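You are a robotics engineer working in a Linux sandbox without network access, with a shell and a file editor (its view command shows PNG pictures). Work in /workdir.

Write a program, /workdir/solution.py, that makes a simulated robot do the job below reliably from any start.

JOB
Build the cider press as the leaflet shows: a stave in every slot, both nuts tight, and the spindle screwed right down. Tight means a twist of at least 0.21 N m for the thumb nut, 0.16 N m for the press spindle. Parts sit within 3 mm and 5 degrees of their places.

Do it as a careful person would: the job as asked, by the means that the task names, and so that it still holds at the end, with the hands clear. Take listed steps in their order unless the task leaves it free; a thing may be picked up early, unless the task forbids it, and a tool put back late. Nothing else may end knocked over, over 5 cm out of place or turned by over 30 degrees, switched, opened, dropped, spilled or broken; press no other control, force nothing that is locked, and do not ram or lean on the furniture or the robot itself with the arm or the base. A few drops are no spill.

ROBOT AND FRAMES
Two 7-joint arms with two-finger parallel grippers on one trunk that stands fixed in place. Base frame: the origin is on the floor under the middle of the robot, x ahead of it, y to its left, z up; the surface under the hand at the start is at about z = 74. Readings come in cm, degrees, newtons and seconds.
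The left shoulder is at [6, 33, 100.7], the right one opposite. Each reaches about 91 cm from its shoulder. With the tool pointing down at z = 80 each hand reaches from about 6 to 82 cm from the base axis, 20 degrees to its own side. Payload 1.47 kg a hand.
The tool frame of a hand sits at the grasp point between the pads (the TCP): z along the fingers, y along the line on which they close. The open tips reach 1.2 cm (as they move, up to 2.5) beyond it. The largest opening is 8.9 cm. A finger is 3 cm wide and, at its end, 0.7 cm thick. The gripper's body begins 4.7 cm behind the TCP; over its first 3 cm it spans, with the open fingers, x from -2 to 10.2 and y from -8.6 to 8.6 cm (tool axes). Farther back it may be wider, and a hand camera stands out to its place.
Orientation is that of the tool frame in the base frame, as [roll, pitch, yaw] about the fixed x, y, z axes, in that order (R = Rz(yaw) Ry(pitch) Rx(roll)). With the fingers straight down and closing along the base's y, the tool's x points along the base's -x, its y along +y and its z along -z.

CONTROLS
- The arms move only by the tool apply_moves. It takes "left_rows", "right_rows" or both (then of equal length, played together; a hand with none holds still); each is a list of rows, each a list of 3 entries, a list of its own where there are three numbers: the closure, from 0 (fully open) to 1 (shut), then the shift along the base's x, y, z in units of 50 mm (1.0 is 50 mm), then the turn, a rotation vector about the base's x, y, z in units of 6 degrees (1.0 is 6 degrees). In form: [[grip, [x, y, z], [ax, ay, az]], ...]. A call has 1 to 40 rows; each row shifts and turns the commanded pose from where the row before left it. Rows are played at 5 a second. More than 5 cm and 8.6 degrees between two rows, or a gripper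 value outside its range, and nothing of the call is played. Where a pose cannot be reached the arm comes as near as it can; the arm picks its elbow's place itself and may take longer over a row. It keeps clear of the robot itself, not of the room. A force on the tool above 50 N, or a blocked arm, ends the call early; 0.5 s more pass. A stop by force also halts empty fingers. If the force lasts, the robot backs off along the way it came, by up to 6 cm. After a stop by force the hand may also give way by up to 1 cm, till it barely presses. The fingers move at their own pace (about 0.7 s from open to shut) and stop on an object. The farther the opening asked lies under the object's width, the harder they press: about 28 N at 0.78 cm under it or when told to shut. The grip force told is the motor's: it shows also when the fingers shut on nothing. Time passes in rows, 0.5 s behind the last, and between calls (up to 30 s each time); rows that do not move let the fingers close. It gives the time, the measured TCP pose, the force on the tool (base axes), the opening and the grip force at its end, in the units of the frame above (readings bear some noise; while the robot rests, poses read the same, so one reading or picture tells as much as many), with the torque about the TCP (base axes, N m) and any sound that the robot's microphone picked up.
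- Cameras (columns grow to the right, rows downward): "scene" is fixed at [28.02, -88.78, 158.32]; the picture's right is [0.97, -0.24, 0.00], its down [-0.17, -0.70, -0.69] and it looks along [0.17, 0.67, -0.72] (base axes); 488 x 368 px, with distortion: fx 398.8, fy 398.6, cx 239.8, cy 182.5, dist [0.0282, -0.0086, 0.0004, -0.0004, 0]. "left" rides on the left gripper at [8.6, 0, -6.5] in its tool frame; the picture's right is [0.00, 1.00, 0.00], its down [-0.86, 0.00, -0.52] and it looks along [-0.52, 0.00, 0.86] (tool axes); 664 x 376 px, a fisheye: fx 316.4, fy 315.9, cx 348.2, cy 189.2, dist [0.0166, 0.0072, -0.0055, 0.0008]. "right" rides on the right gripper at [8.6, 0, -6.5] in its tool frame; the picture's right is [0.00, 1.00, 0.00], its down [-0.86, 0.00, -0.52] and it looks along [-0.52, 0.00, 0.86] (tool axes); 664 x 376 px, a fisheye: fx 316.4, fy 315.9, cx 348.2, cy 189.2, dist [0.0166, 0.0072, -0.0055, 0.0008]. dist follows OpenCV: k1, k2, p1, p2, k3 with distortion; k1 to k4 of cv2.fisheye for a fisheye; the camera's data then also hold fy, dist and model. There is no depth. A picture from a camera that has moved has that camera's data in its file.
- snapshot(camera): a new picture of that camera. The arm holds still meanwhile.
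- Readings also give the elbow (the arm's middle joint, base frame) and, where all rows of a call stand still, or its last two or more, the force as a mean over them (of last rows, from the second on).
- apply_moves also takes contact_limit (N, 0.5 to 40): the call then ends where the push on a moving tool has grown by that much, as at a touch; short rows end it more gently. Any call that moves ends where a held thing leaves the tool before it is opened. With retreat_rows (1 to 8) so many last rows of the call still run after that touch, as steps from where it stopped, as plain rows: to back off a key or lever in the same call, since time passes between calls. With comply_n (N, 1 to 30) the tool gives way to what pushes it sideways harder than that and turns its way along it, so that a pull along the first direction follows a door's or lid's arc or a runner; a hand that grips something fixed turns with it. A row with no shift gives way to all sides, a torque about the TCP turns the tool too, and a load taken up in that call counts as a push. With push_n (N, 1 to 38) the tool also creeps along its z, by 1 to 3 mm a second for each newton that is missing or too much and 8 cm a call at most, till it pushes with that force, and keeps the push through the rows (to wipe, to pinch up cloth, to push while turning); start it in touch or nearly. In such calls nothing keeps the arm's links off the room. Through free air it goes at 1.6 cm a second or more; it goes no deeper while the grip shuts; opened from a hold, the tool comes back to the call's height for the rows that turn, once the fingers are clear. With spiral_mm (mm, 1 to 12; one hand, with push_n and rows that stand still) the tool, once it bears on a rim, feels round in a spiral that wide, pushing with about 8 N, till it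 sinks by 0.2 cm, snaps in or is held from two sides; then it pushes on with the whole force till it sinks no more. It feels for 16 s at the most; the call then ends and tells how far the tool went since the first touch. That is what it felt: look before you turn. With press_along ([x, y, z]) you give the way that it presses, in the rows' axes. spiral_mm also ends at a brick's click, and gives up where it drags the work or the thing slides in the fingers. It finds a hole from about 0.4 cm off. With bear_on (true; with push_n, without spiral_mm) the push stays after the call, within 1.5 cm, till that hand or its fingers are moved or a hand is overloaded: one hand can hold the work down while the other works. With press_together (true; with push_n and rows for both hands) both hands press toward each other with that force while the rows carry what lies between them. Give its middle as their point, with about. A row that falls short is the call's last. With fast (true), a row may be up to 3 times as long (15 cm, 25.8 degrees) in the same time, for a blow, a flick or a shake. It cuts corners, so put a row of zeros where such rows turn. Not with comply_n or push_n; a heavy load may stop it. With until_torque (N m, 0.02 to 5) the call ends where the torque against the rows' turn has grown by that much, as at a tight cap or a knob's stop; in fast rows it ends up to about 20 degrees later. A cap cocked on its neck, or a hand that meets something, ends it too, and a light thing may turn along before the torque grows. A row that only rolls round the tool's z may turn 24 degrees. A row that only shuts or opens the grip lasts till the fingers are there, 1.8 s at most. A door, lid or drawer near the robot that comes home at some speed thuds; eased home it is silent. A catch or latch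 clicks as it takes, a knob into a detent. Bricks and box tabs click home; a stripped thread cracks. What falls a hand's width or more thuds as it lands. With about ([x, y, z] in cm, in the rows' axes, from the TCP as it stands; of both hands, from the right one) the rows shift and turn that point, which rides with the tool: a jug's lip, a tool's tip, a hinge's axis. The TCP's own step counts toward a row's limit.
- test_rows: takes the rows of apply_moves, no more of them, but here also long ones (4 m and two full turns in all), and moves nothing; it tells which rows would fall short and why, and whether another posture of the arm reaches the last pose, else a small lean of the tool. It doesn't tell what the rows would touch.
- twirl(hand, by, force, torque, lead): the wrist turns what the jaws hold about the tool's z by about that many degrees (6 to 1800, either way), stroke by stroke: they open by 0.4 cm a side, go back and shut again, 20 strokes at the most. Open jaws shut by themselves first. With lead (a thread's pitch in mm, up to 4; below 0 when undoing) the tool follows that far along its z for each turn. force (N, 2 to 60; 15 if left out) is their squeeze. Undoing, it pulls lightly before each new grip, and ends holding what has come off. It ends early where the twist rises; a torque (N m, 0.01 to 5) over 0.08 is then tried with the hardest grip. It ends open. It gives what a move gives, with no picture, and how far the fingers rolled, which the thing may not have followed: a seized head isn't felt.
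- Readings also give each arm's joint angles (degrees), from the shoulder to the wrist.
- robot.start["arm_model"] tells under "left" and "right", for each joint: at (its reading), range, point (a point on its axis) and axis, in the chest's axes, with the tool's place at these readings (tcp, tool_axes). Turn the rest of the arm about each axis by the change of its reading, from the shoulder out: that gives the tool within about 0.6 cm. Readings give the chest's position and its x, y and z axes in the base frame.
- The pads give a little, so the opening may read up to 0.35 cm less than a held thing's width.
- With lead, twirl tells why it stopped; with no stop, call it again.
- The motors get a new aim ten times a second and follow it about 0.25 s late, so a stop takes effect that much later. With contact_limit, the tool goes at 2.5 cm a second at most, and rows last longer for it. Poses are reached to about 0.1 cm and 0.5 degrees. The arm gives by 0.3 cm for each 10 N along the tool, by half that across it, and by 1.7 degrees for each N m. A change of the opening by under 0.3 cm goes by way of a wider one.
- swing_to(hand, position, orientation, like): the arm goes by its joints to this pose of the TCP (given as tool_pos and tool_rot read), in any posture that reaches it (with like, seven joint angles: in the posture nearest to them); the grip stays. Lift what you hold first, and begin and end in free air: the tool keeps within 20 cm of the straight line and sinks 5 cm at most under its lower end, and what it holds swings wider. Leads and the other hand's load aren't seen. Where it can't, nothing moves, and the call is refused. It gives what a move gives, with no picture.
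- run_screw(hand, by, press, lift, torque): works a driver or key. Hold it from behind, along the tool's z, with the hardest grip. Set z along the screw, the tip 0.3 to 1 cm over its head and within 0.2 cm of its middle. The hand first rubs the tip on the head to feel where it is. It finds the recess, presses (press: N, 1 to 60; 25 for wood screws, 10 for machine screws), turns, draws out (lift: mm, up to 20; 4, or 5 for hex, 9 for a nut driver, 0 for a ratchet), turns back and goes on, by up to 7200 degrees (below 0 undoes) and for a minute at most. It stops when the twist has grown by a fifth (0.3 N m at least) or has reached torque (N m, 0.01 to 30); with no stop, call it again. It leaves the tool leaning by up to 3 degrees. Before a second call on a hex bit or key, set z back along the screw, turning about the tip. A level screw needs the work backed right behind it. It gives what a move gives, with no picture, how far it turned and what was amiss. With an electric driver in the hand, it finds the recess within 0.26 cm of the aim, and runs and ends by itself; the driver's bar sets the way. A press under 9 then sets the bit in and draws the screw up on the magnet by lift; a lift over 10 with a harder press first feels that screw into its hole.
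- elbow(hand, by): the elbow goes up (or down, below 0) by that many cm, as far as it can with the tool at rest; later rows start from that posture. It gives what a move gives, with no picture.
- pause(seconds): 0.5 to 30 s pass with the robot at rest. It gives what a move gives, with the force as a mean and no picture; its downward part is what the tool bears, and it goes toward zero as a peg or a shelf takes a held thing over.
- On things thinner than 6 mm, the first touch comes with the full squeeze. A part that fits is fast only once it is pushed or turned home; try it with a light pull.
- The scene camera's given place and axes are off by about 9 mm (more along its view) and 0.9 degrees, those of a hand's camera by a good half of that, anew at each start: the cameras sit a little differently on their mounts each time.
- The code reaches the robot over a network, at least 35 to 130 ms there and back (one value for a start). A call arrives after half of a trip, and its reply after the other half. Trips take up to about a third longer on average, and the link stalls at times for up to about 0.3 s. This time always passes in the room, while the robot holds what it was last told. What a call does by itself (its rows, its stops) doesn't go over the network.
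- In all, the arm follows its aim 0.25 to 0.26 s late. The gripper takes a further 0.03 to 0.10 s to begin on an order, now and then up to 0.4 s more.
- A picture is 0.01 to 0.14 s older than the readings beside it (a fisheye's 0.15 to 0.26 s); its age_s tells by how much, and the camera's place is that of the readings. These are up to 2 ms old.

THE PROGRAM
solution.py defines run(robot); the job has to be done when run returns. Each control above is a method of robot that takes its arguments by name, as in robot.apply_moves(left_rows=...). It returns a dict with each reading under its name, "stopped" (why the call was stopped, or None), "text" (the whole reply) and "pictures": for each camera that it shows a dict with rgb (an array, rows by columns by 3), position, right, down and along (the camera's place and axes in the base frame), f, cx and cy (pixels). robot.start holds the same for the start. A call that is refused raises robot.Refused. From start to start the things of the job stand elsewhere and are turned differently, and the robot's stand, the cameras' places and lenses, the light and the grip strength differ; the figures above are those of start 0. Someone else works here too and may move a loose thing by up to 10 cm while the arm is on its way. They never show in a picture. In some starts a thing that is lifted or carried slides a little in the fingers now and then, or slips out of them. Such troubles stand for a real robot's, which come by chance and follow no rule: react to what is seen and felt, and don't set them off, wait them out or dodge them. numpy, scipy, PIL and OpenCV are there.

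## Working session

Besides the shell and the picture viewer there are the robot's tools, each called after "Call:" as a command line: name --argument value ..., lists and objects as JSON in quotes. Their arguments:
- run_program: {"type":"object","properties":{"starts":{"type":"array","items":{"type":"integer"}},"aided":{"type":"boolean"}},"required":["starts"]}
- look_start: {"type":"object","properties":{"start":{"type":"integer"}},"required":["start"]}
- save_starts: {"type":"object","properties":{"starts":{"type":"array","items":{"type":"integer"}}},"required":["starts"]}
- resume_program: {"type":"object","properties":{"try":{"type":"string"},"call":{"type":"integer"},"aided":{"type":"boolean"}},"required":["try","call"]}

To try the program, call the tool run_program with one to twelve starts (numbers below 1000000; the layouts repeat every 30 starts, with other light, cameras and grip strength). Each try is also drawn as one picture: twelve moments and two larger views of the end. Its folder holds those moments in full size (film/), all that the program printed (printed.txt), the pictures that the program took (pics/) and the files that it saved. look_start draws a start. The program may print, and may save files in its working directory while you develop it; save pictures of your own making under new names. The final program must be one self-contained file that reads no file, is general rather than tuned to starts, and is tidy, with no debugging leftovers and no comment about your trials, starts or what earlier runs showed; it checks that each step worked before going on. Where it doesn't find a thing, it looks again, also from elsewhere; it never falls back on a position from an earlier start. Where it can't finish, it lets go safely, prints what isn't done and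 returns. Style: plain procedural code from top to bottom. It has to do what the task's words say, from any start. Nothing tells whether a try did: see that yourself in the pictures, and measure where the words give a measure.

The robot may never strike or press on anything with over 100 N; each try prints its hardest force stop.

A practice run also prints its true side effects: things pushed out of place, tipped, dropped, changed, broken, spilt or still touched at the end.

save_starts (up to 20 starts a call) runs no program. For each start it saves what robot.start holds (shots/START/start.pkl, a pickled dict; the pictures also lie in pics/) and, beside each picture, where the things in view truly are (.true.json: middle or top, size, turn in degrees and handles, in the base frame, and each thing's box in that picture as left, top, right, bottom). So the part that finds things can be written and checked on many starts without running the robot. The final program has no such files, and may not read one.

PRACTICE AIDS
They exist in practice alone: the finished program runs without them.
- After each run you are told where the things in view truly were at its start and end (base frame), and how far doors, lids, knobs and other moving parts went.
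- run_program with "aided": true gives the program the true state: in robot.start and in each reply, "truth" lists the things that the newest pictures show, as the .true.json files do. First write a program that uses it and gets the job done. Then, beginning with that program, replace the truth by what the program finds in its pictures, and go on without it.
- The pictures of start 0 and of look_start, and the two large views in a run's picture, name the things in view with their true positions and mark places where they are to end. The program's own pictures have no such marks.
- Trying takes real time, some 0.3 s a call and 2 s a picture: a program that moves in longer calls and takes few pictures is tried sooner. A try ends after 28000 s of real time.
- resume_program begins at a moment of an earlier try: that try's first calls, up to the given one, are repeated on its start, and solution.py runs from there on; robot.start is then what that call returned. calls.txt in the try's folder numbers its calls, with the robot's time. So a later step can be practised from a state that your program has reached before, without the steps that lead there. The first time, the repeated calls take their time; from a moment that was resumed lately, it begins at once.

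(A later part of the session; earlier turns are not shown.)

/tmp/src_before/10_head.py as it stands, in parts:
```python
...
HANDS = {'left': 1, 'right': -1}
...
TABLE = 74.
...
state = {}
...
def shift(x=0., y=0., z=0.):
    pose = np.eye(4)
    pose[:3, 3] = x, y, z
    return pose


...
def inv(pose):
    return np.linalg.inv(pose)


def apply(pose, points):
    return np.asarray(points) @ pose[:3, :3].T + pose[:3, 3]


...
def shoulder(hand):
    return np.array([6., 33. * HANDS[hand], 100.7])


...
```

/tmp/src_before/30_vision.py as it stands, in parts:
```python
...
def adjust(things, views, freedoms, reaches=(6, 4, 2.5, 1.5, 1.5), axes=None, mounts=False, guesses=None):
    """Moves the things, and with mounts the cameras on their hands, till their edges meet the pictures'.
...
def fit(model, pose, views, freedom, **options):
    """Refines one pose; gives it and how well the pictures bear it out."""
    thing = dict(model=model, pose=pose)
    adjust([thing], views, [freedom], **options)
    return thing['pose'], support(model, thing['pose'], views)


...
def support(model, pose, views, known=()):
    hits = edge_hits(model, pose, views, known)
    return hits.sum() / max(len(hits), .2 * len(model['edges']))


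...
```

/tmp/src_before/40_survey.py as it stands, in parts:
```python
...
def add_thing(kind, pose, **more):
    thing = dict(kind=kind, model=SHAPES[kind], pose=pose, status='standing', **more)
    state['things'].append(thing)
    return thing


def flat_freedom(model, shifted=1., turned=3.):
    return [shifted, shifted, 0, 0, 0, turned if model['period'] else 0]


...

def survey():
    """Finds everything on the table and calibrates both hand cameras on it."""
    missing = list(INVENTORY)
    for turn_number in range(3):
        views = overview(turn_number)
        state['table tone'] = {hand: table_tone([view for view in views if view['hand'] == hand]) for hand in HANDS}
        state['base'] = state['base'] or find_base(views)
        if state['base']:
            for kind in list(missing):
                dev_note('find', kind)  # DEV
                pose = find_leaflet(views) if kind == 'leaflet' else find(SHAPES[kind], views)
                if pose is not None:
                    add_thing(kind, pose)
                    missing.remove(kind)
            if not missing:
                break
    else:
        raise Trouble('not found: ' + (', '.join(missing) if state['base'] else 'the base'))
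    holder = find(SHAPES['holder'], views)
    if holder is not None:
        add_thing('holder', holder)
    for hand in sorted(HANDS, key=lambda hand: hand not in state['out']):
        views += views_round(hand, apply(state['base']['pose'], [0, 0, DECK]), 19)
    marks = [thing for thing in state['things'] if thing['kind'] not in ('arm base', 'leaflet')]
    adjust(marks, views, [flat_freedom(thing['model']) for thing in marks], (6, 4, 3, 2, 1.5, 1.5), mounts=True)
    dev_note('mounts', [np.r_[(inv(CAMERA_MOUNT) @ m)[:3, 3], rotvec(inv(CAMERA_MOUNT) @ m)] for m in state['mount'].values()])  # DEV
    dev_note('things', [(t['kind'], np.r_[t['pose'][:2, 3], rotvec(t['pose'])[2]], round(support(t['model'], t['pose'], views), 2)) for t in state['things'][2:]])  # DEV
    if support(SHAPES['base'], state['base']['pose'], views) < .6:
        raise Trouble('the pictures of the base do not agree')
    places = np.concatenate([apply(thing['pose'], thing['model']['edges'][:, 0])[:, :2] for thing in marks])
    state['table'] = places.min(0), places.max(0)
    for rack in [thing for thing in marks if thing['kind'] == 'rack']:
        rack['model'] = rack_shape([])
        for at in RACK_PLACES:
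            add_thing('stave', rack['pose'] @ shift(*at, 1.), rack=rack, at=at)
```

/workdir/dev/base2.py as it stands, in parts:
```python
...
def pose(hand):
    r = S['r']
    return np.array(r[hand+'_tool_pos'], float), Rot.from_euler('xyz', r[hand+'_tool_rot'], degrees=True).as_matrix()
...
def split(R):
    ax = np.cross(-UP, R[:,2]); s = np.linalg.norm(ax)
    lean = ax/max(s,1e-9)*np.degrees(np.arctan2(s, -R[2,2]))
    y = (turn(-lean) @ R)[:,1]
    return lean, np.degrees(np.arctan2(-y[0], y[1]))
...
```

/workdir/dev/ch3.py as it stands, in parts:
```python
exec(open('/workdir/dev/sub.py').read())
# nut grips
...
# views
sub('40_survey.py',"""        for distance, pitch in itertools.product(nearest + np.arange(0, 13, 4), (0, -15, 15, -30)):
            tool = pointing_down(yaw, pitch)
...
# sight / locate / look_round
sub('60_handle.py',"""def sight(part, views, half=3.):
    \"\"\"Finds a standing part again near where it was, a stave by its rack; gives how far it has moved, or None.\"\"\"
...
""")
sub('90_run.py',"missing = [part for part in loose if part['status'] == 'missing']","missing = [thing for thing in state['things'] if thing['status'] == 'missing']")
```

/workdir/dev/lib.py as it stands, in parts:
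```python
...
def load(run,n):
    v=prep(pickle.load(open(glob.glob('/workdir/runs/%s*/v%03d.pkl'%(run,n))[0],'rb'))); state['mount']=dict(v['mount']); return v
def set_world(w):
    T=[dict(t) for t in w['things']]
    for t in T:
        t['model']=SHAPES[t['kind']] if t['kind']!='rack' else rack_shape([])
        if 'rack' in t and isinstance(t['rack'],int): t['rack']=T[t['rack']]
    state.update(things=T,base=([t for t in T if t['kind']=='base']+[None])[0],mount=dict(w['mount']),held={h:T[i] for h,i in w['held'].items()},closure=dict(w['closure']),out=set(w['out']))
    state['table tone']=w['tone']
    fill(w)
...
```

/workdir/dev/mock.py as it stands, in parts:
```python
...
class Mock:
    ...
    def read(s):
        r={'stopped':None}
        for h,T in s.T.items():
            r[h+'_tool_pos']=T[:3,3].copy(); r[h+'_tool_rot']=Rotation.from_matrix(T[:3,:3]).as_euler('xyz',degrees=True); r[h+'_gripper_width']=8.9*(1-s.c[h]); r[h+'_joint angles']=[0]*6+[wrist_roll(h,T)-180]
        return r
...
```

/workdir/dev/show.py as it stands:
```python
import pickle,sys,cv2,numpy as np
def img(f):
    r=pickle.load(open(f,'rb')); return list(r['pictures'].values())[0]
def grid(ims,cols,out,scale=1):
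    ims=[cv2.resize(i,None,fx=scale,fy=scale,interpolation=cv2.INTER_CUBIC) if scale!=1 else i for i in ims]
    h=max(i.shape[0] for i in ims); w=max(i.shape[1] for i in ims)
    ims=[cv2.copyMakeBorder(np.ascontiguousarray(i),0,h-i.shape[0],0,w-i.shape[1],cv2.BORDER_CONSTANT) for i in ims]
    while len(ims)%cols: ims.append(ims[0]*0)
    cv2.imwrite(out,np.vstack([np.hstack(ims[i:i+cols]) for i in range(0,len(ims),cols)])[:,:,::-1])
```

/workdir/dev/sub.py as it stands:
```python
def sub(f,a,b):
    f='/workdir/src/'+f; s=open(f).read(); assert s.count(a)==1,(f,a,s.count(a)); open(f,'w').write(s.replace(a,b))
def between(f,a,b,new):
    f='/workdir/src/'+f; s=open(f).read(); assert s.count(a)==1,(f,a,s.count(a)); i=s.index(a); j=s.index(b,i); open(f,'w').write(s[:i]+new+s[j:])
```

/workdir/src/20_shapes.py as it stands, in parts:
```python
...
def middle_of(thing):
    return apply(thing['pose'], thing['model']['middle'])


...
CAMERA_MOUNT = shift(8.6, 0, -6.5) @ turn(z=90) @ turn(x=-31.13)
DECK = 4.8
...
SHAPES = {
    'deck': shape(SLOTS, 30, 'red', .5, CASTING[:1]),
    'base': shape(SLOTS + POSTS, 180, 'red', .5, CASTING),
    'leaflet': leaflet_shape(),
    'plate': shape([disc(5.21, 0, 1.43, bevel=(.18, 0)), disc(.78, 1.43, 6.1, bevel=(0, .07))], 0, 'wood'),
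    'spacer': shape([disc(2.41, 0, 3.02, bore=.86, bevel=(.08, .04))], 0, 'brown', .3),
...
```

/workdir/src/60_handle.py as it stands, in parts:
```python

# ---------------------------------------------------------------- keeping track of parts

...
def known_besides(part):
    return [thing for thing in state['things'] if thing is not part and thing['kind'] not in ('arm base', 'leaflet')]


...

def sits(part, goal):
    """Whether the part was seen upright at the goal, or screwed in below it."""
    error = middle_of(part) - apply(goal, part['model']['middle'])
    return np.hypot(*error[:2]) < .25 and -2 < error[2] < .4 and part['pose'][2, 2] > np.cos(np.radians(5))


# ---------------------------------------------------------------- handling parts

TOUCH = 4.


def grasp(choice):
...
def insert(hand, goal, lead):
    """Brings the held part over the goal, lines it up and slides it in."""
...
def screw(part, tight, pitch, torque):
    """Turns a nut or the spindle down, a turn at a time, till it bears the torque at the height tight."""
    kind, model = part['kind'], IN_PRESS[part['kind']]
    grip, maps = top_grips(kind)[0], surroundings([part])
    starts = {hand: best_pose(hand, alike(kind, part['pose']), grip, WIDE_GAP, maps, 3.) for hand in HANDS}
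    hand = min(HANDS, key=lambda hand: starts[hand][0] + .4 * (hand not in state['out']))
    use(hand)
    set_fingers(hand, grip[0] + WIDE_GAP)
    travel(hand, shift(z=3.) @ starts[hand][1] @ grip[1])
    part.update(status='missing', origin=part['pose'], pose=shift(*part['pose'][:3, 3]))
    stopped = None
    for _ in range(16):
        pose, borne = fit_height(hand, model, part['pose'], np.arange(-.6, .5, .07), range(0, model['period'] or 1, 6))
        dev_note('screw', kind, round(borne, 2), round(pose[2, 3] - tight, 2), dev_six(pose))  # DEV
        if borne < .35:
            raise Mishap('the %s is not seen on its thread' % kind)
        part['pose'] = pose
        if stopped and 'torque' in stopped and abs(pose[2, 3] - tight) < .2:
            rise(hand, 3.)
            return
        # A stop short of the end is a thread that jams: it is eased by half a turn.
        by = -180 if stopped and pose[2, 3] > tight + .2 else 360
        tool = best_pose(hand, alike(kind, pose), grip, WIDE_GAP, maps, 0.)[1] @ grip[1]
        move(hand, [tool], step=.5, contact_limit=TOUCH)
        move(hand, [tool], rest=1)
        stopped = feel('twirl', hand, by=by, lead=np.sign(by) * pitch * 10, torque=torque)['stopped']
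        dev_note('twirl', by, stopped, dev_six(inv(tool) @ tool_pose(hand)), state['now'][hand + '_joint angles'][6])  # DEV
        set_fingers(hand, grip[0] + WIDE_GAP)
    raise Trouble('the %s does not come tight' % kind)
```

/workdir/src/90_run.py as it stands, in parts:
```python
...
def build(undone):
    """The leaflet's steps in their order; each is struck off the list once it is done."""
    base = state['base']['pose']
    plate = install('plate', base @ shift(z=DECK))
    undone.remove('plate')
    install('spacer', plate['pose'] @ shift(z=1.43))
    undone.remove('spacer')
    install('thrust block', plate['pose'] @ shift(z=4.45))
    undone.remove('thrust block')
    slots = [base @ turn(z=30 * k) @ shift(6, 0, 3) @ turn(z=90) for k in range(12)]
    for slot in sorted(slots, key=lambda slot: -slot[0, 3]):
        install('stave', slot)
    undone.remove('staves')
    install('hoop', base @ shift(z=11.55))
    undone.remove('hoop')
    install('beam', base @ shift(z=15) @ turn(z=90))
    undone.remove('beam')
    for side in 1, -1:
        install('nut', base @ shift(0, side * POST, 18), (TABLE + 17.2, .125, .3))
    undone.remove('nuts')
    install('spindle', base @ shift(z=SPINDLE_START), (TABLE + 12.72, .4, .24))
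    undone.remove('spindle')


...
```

View /tmp/a.png

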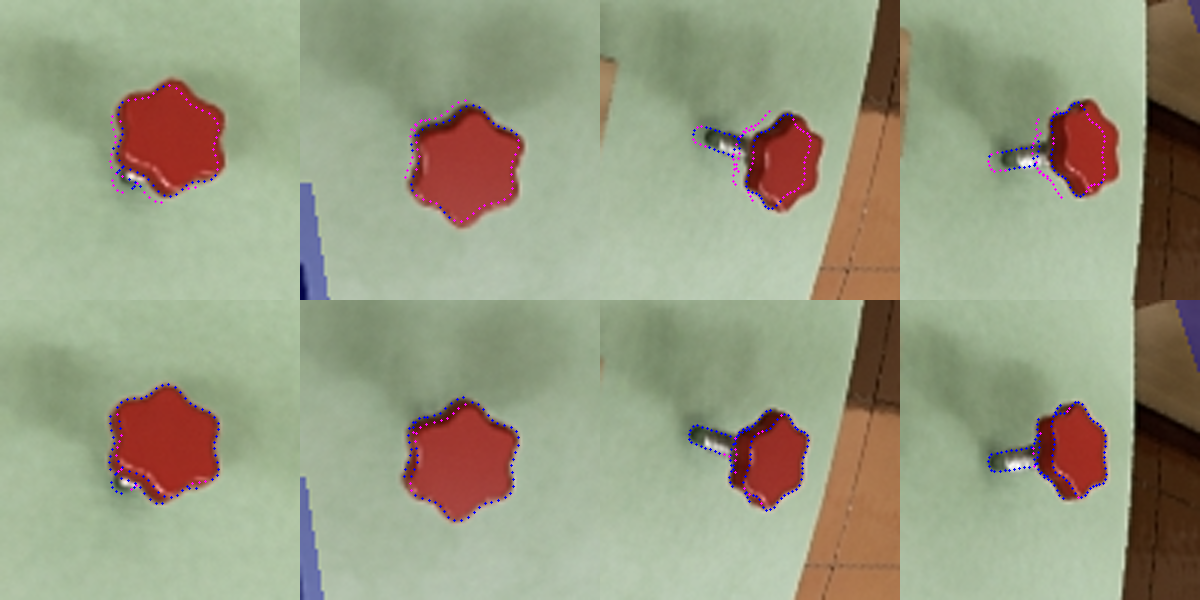

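```bash
cd /workdir; for d in runs/031_start*; do echo "$d $(grep -B2 -E "\] screw" $d/log.txt | grep -A2 "twirl.*torque" | grep "\] screw" | awk '{printf "%s %s/%s; ", $4,$5,$6}') | plate $(grep 'check plate' $d/log.txt | tail -1 | cut -d'[' -f3 | cut -c1-12) | hoop $(grep -E 'swung' $d/log.txt | cut -d'[' -f3 | tr '\n' ' ') $(grep 'check hoop' $d/log.txt | tail -1 | cut -d'[' -f3 | cut -c1-12)"; done; cat > dev/ends.py <<'E'
import sys,glob,pickle,cv2,numpy as np
sys.path.insert(0,'/workdir/dev'); from show import grid
ims=[]
for d in sorted(glob.glob('/workdir/runs/%s_start*'%sys.argv[1])):
    v=pickle.load(open(sorted(glob.glob(d+'/v*.pkl'))[-1],'rb')); im=v['rgb'][0:300,120:580].copy(); cv2.putText(im,d.split('start')[1],(3,16),0,.6,(255,255,0),2); ims.append(im)
grid(ims,4,'/tmp/a.png')
E
python3 dev/ends.py 031
```

```text
runs/031_start240 nut 0.82/0.12; nut 0.83/0.1; spindle 0.6/0.04;  | plate  0.01  0.05  | hoop  0.07 -0.03 -0.  ]  -0.    0.11 
runs/031_start241 nut 0.7/0.14; nut 0.82/0.05; spindle 0.69/-0.06;  | plate -0.05  0.03  | hoop  0.02  0.02 -0.05]   0.01 -0.14 
runs/031_start242 nut 0.8/-0.05; nut 0.76/0.11; spindle 0.59/0.05;  | plate -0.14  0.06  | hoop -0.03 -0.03  0.01]  -0.    0.12 
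runs/031_start258 nut 0.79/0.06; nut 0.79/0.07; spindle 0.81/-0.01;  | plate -0.15  0.06  | hoop -0.22  0.07 -0.02]  -0.   -0.08 
runs/031_start259 nut 0.79/0.07; nut 0.85/0.11; spindle 0.66/-0.11;  | plate -0.08  0.02  | hoop -0.04 -0.01 -0.  ]  -0.03  0.09 
runs/031_start261 nut 0.82/0.0; nut 0.77/-0.01; spindle 0.68/-0.04;  | plate -0.14  0.11  | hoop -0.11  0.1  -0.03]   0.09 -0.06 
runs/031_start263 nut 0.75/0.07; nut 0.86/0.1; spindle 0.56/-0.15;  | plate  0.06 -0.06  | hoop  0.07  0.07 -0.14]  -0.02 -0.1  
runs/031_start264 nut 0.92/0.04; nut 0.72/0.04; spindle 0.71/-0.08;  | plate -0.14  0.08  | hoop  -0.05 -0.06 
runs/031_start265 nut 0.85/-0.02; nut 0.77/-0.0; spindle 0.71/-0.09;  | plate -0.17 -0.02  | hoop 0.11 0.07 0.  ]   0.11 -0.1  
runs/031_start266  | plate  | hoop  
runs/031_start267 nut 0.9/0.08; nut 0.62/0.04; spindle 0.6/-0.18;  | plate  0.02  0.04  | hoop -0.06  0.07 -0.  ]  -0.03 -0.03 
runs/031_start269 nut 0.86/0.04; nut 0.77/0.01; spindle 0.64/-0.06;  | plate -0.08 -0.    | hoop -0.11  0.07  0.  ]  -0.05  0.02 
```

View /tmp/a.png

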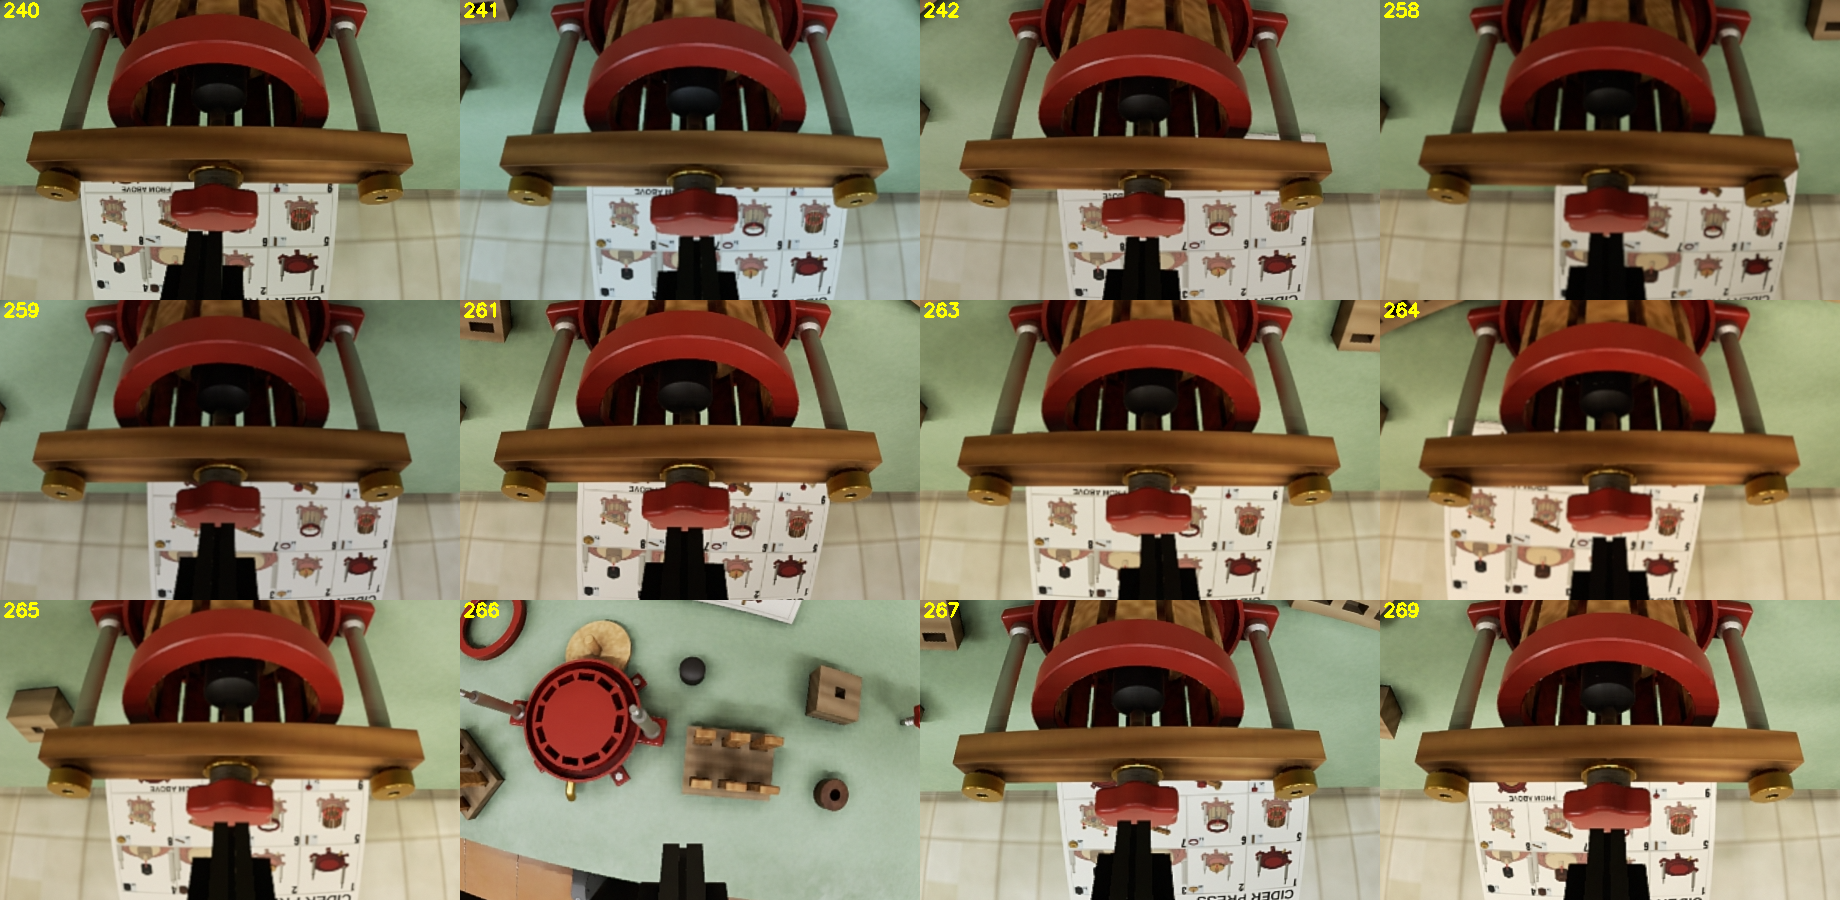

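```bash
cd /workdir; cat > /tmp/s8.py <<'E'
exec(open('/workdir/dev/lib.py').read())
import re
def dev_note(*a): pass
def vec(l): return np.array([float(x) for x in re.findall(r'-?\d+\.\d*',l.split('[')[2])])
for d in sorted(glob.glob('runs/031_start*')+glob.glob('runs/028_start*')):
    r=d.split('/')[-1]; L=open(d+'/log.txt').read().splitlines()
    try: i=[k for k,l in enumerate(L) if 'PLAN plate' in l][0]; j=[k for k,l in enumerate(L) if 'check plate' in l][0]
    except IndexError: continue
    S=L[i:j+1]
    if any('MISHAP' in l for l in S): continue
    pics=[int(l.split()[-1]) for l in S if 'picture' in l]; V=[load(r,n) for n in pics]; set_world(pickle.load(open(d+'/world.pkl','rb')))
    t=[t for t in state['things'] if t['kind']=='plate'][0]; M=t['model']; T=V[1]['tool']; x=T[:3,0]*[1,1,0]; x/=np.linalg.norm(x)
    a=[round(float((fit(M,t['pose'],[v],flat_freedom(M))[0]-t['pose'])[:3,3]@x),2) for v in V[:2]]
    b=state['base']['pose']@shift(z=DECK); x2=V[2]['tool'][:3,0]*[1,1,0]; x2/=np.linalg.norm(x2); p=fit(M,b,[V[2]],flat_freedom(M,.3))[0]
    ease=[l for l in S if 'ease' in l][-1]
    tool_off=((V[2]['tool']-b)[:3,3]@x2-(T-t['pose'])[:3,3]@x)
    print(r[9:],'lean',S[0].split('leans')[1][:9],'hover,low vs survey',a,'| check x',round(float((p-b)[:3,3]@x2),2),'ease x',round(float(vec(ease)@x2),2),'tool moved',round(float(tool_off),2), 'pitch', round(np.degrees(V[2]['tool'][2,0]-T[2,0]),1))
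E
python3 /tmp/s8.py
```

```text
153 lean  [0, 0] [ hover,low vs survey [0.01, 0.01] | check x 0.05 ease x -0.02 tool moved 0.02 pitch -0.0
154 lean  [0, 0] [ hover,low vs survey [0.04, -0.0] | check x 0.0 ease x -0.05 tool moved -0.12 pitch -0.1
156 lean  [0, 0] [ hover,low vs survey [0.01, -0.03] | check x 0.0 ease x 0.08 tool moved -0.01 pitch 0.1
158 lean  [0, 0] [ hover,low vs survey [0.03, 0.05] | check x 0.03 ease x -0.01 tool moved -0.03 pitch -0.1
159 lean  [0, 0] [ hover,low vs survey [0.01, 0.02] | check x 0.02 ease x 0.01 tool moved 0.05 pitch 0.2
162 lean  [0, 0] [ hover,low vs survey [0.02, -0.0] | check x 0.07 ease x 0.0 tool moved 0.05 pitch 0.1
163 lean  [0, 0] [ hover,low vs survey [0.04, 0.03] | check x 0.08 ease x -0.06 tool moved -0.02 pitch 0.0
164 lean  [0, 0] [ hover,low vs survey [0.04, 0.0] | check x 0.01 ease x -0.02 tool moved -0.11 pitch 0.1
165 lean  [0, 0] [ hover,low vs survey [0.04, 0.06] | check x 0.12 ease x -0.02 tool moved 0.05 pitch 0.1
166 lean  [0, 0] [ hover,low vs survey [0.06, 0.06] | check x -0.03 ease x 0.01 tool moved -0.04 pitch -0.0
170 lean  [20, 20] hover,low vs survey [0.04, 0.04] | check x 0.05 ease x -0.03 tool moved -0.06 pitch 0.2
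172 lean  [10, 10] hover,low vs survey [0.06, 0.07] | check x 0.03 ease x -0.06 tool moved -0.15 pitch 0.1
240 lean  [0, 0] [ hover,low vs survey [0.06, 0.05] | check x -0.01 ease x -0.02 tool moved 0.06 pitch -0.1
241 lean  [0, 0] [ hover,low vs survey [0.04, 0.05] | check x 0.05 ease x -0.05 tool moved 0.01 pitch -0.2
242 lean  [0, 0] [ hover,low vs survey [0.02, 0.02] | check x 0.14 ease x 0.0 tool moved -0.02 pitch 0.1
259 lean  [0, 0] [ hover,low vs survey [0.03, 0.03] | check x 0.08 ease x -0.07 tool moved -0.11 pitch 0.4
264 lean  [0, 0] [ hover,low vs survey [-0.0, -0.0] | check x 0.14 ease x 0.04 tool moved 0.07 pitch 0.0
265 lean  [10, 10] hover,low vs survey [0.08, 0.05] | check x 0.27 ease x -0.17 tool moved -0.31 pitch -0.5
267 lean  [0, 0] [ hover,low vs survey [0.05, 0.03] | check x -0.01 ease x 0.04 tool moved -0.02 pitch 0.2
269 lean  [0, 0] [ hover,low vs survey [0.06, 0.09] | check x 0.09 ease x 0.03 tool moved -0.03 pitch 0.1
```

```bash
cd /workdir; cat > /tmp/e.py <<'E'
exec(open('/workdir/dev/sub.py').read())
sub('40_survey.py','''def survey():
''','''def landmarks():
    return [thing for thing in state['things'] if thing['kind'] not in ('arm base', 'leaflet')]


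def calibrate(views, reaches):
    """Fits the cameras' mounts and all things found so far to the pictures at once."""
    adjust(landmarks(), views, [flat_freedom(thing['model']) for thing in landmarks()], reaches, mounts=True)


def survey():
''')
sub('40_survey.py',"""                    missing.remove(kind)
""","""                    missing.remove(kind)
                    calibrate(views, (5, 3, 2))
""")
sub('40_survey.py',"""    marks = [thing for thing in state['things'] if thing['kind'] not in ('arm base', 'leaflet')]
    adjust(marks, views, [flat_freedom(thing['model']) for thing in marks], (6, 4, 3, 2, 1.5, 1.5), mounts=True)
""","""    calibrate(views, (6, 4, 3, 2, 1.5, 1.5))
""")
sub('40_survey.py',"[:, :2] for thing in marks])","[:, :2] for thing in landmarks()])")
sub('40_survey.py',"for thing in marks if thing['kind'] == 'rack']","for thing in landmarks() if thing['kind'] == 'rack']")
sub('60_handle.py',"""    return [thing for thing in state['things'] if thing is not part and thing['kind'] not in ('arm base', 'leaflet')]
""","""    return [thing for thing in landmarks() if thing is not part]
""")
between('60_handle.py','def sits(part, goal):','# ------','''def sits(part, goal):
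    """Whether the part was seen upright at the goal, or screwed in below it.

    The plate must lie truer than the rest, since two more parts sit on its stem with some play.
    """
    error = middle_of(part) - apply(goal, part['model']['middle'])
    slack = {'plate': .14, 'hoop': .2}.get(part['kind'], .25)
    return np.hypot(*error[:2]) < slack and -2 < error[2] < .4 and part['pose'][2, 2] > np.cos(np.radians(5))


''')
sub('60_handle.py',"""        if stopped and 'torque' in stopped and abs(pose[2, 3] - tight) < .2:
""","""        down = pose[2, 3] < tight + .22
        if down and stopped and 'torque' in stopped:
""")
sub('60_handle.py',"""        by = -180 if stopped and pose[2, 3] > tight + .2 else 360
""","""        by = -180 if stopped and not down else 360
""")
sub('90_run.py',"TABLE + 17.2, .125","TABLE + 17.25, .125")
E
python3 /tmp/e.py; python3 dev/build.py; cat > dev/sv.py <<'E'
# replays surveys: python3 dev/sv.py dz runs...
exec(open('/workdir/dev/lib.py').read())
def dev_note(*a): pass
dz=float(sys.argv[1])
for d in sys.argv[2:]:
    r=d.split('/')[-1]; V=[load(r,n) for n in range(1,19)]
    try: w=pickle.load(open(d+'/world.pkl','rb'))
    except OSError: w=None
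    turns=[]
    def overview(n=0):
        turns.append(n); return [dict(v) for v in V[:8]]
    def views_round(hand,c,n): return [v for v in V[8:] if v['hand']==hand] if w else []
    state.clear(); state.update(things=[],base=None,out=set(HANDS),mount={h:CAMERA_MOUNT@shift(z=-dz*np.sign((inv(CAMERA_MOUNT)@(w or V[-1])['mount'][h])[2,3])) for h in HANDS})
    for hand in HANDS: add_thing('arm base', shift(*shoulder(hand)[:2], TABLE))
    t0=time.time()
    try: survey()
    except Trouble as e: print(r,e,flush=True); continue
    L=[t for t in landmarks() if t['kind']!='stave']
    for t in L:
        if t['kind']=='rack': t['model']=SHAPES['rack']
    err=w and max(min(np.linalg.norm((t['pose']-o['pose'])[:3,3]) for o in w['things'] if o['kind']==t['kind']) for t in L)
    print(r,turns,len(L),'worst',np.round(err or 0,2),'least support %.2f'%min(support(t['model'],t['pose'],V[:8]) for t in L),[round((inv(CAMERA_MOUNT)@m)[2,3],2) for m in state['mount'].values()],'%.0fs'%(time.time()-t0),flush=True)
E
export OMP_NUM_THREADS=1 OPENBLAS_NUM_THREADS=1; (timeout 570 python3 dev/sv.py 0 runs/031_start266 runs/031_start2[45]* > /tmp/a.txt 2>&1 &) ; timeout 570 python3 dev/sv.py 0.8 runs/031_start266 runs/031_start26[13457]; cat /tmp/a.txt
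```

```text
1618 lines
031_start266 not found: the base
031_start261 the pictures of the base do not agree
031_start263 not found: the base
031_start264 [0] 12 worst 0.01 least support 0.76 [0.26, -0.17] 62s
031_start265 [0] 12 worst 0.01 least support 0.81 [-1.28, 0.26] 63s
031_start267 [0] 12 worst 0.01 least support 0.81 [0.91, -0.53] 67s
031_start266 [0] 12 worst 0 least support 0.77 [-0.4, 1.4] 60s
031_start240 the pictures of the base do not agree
031_start241 [0] 12 worst 0.0 least support 0.81 [0.68, 0.27] 63s
031_start242 [0] 12 worst 0.01 least support 0.82 [-0.13, -0.57] 66s
```

```bash
cd /workdir; ls src dev; cat /tmp/a.txt; wc -l src/*
```

```text
dev:
base0.py
base1.py
base2.py
build.py
cal0.pkl
cal0.py
cal1.py
cal2.pkl
cal2.py
cases.py
ch1.py
ch2.py
ch3.py
chk1.py
chk2.py
drag1.py
drop1.py
drop2.py
drop3.py
ends.py
fit0.py
fit1.py
fit2.py
gave.py
harness.py
hoop1.py
hunt_test.py
lib.py
loc.py
meas0.py
mock.py
mont.py
nut1.py
nut2.py
nut3.py
orth30.py
post1.py
post2.py
rev1.py
sheet.py
show.py
slide_test.py
src_021
src_028
stats.py
stuck029.pkl
sub.py
survey0.py
sv.py
t1.py
t2.py
t3.py
t4.py
t5.py
t6.py
t7.py
vis0.py
with.py

src:
05_dev.txt
10_head.py
20_shapes.py
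25_motion.py
30_vision.py
35_hunt.py
40_survey.py
50_plan.py
60_handle.py
90_run.py
031_start266 [0] 12 worst 0 least support 0.77 [-0.4, 1.4] 60s
031_start240 the pictures of the base do not agree
031_start241 [0] 12 worst 0.0 least support 0.81 [0.68, 0.27] 63s
031_start242 [0] 12 worst 0.01 least support 0.82 [-0.13, -0.57] 66s
   39 src/05_dev.txt
   99 src/10_head.py
  193 src/20_shapes.py
  221 src/25_motion.py
  224 src/30_vision.py
   86 src/35_hunt.py
  131 src/40_survey.py
  235 src/50_plan.py
  302 src/60_handle.py
   87 src/90_run.py
 1617 total
```

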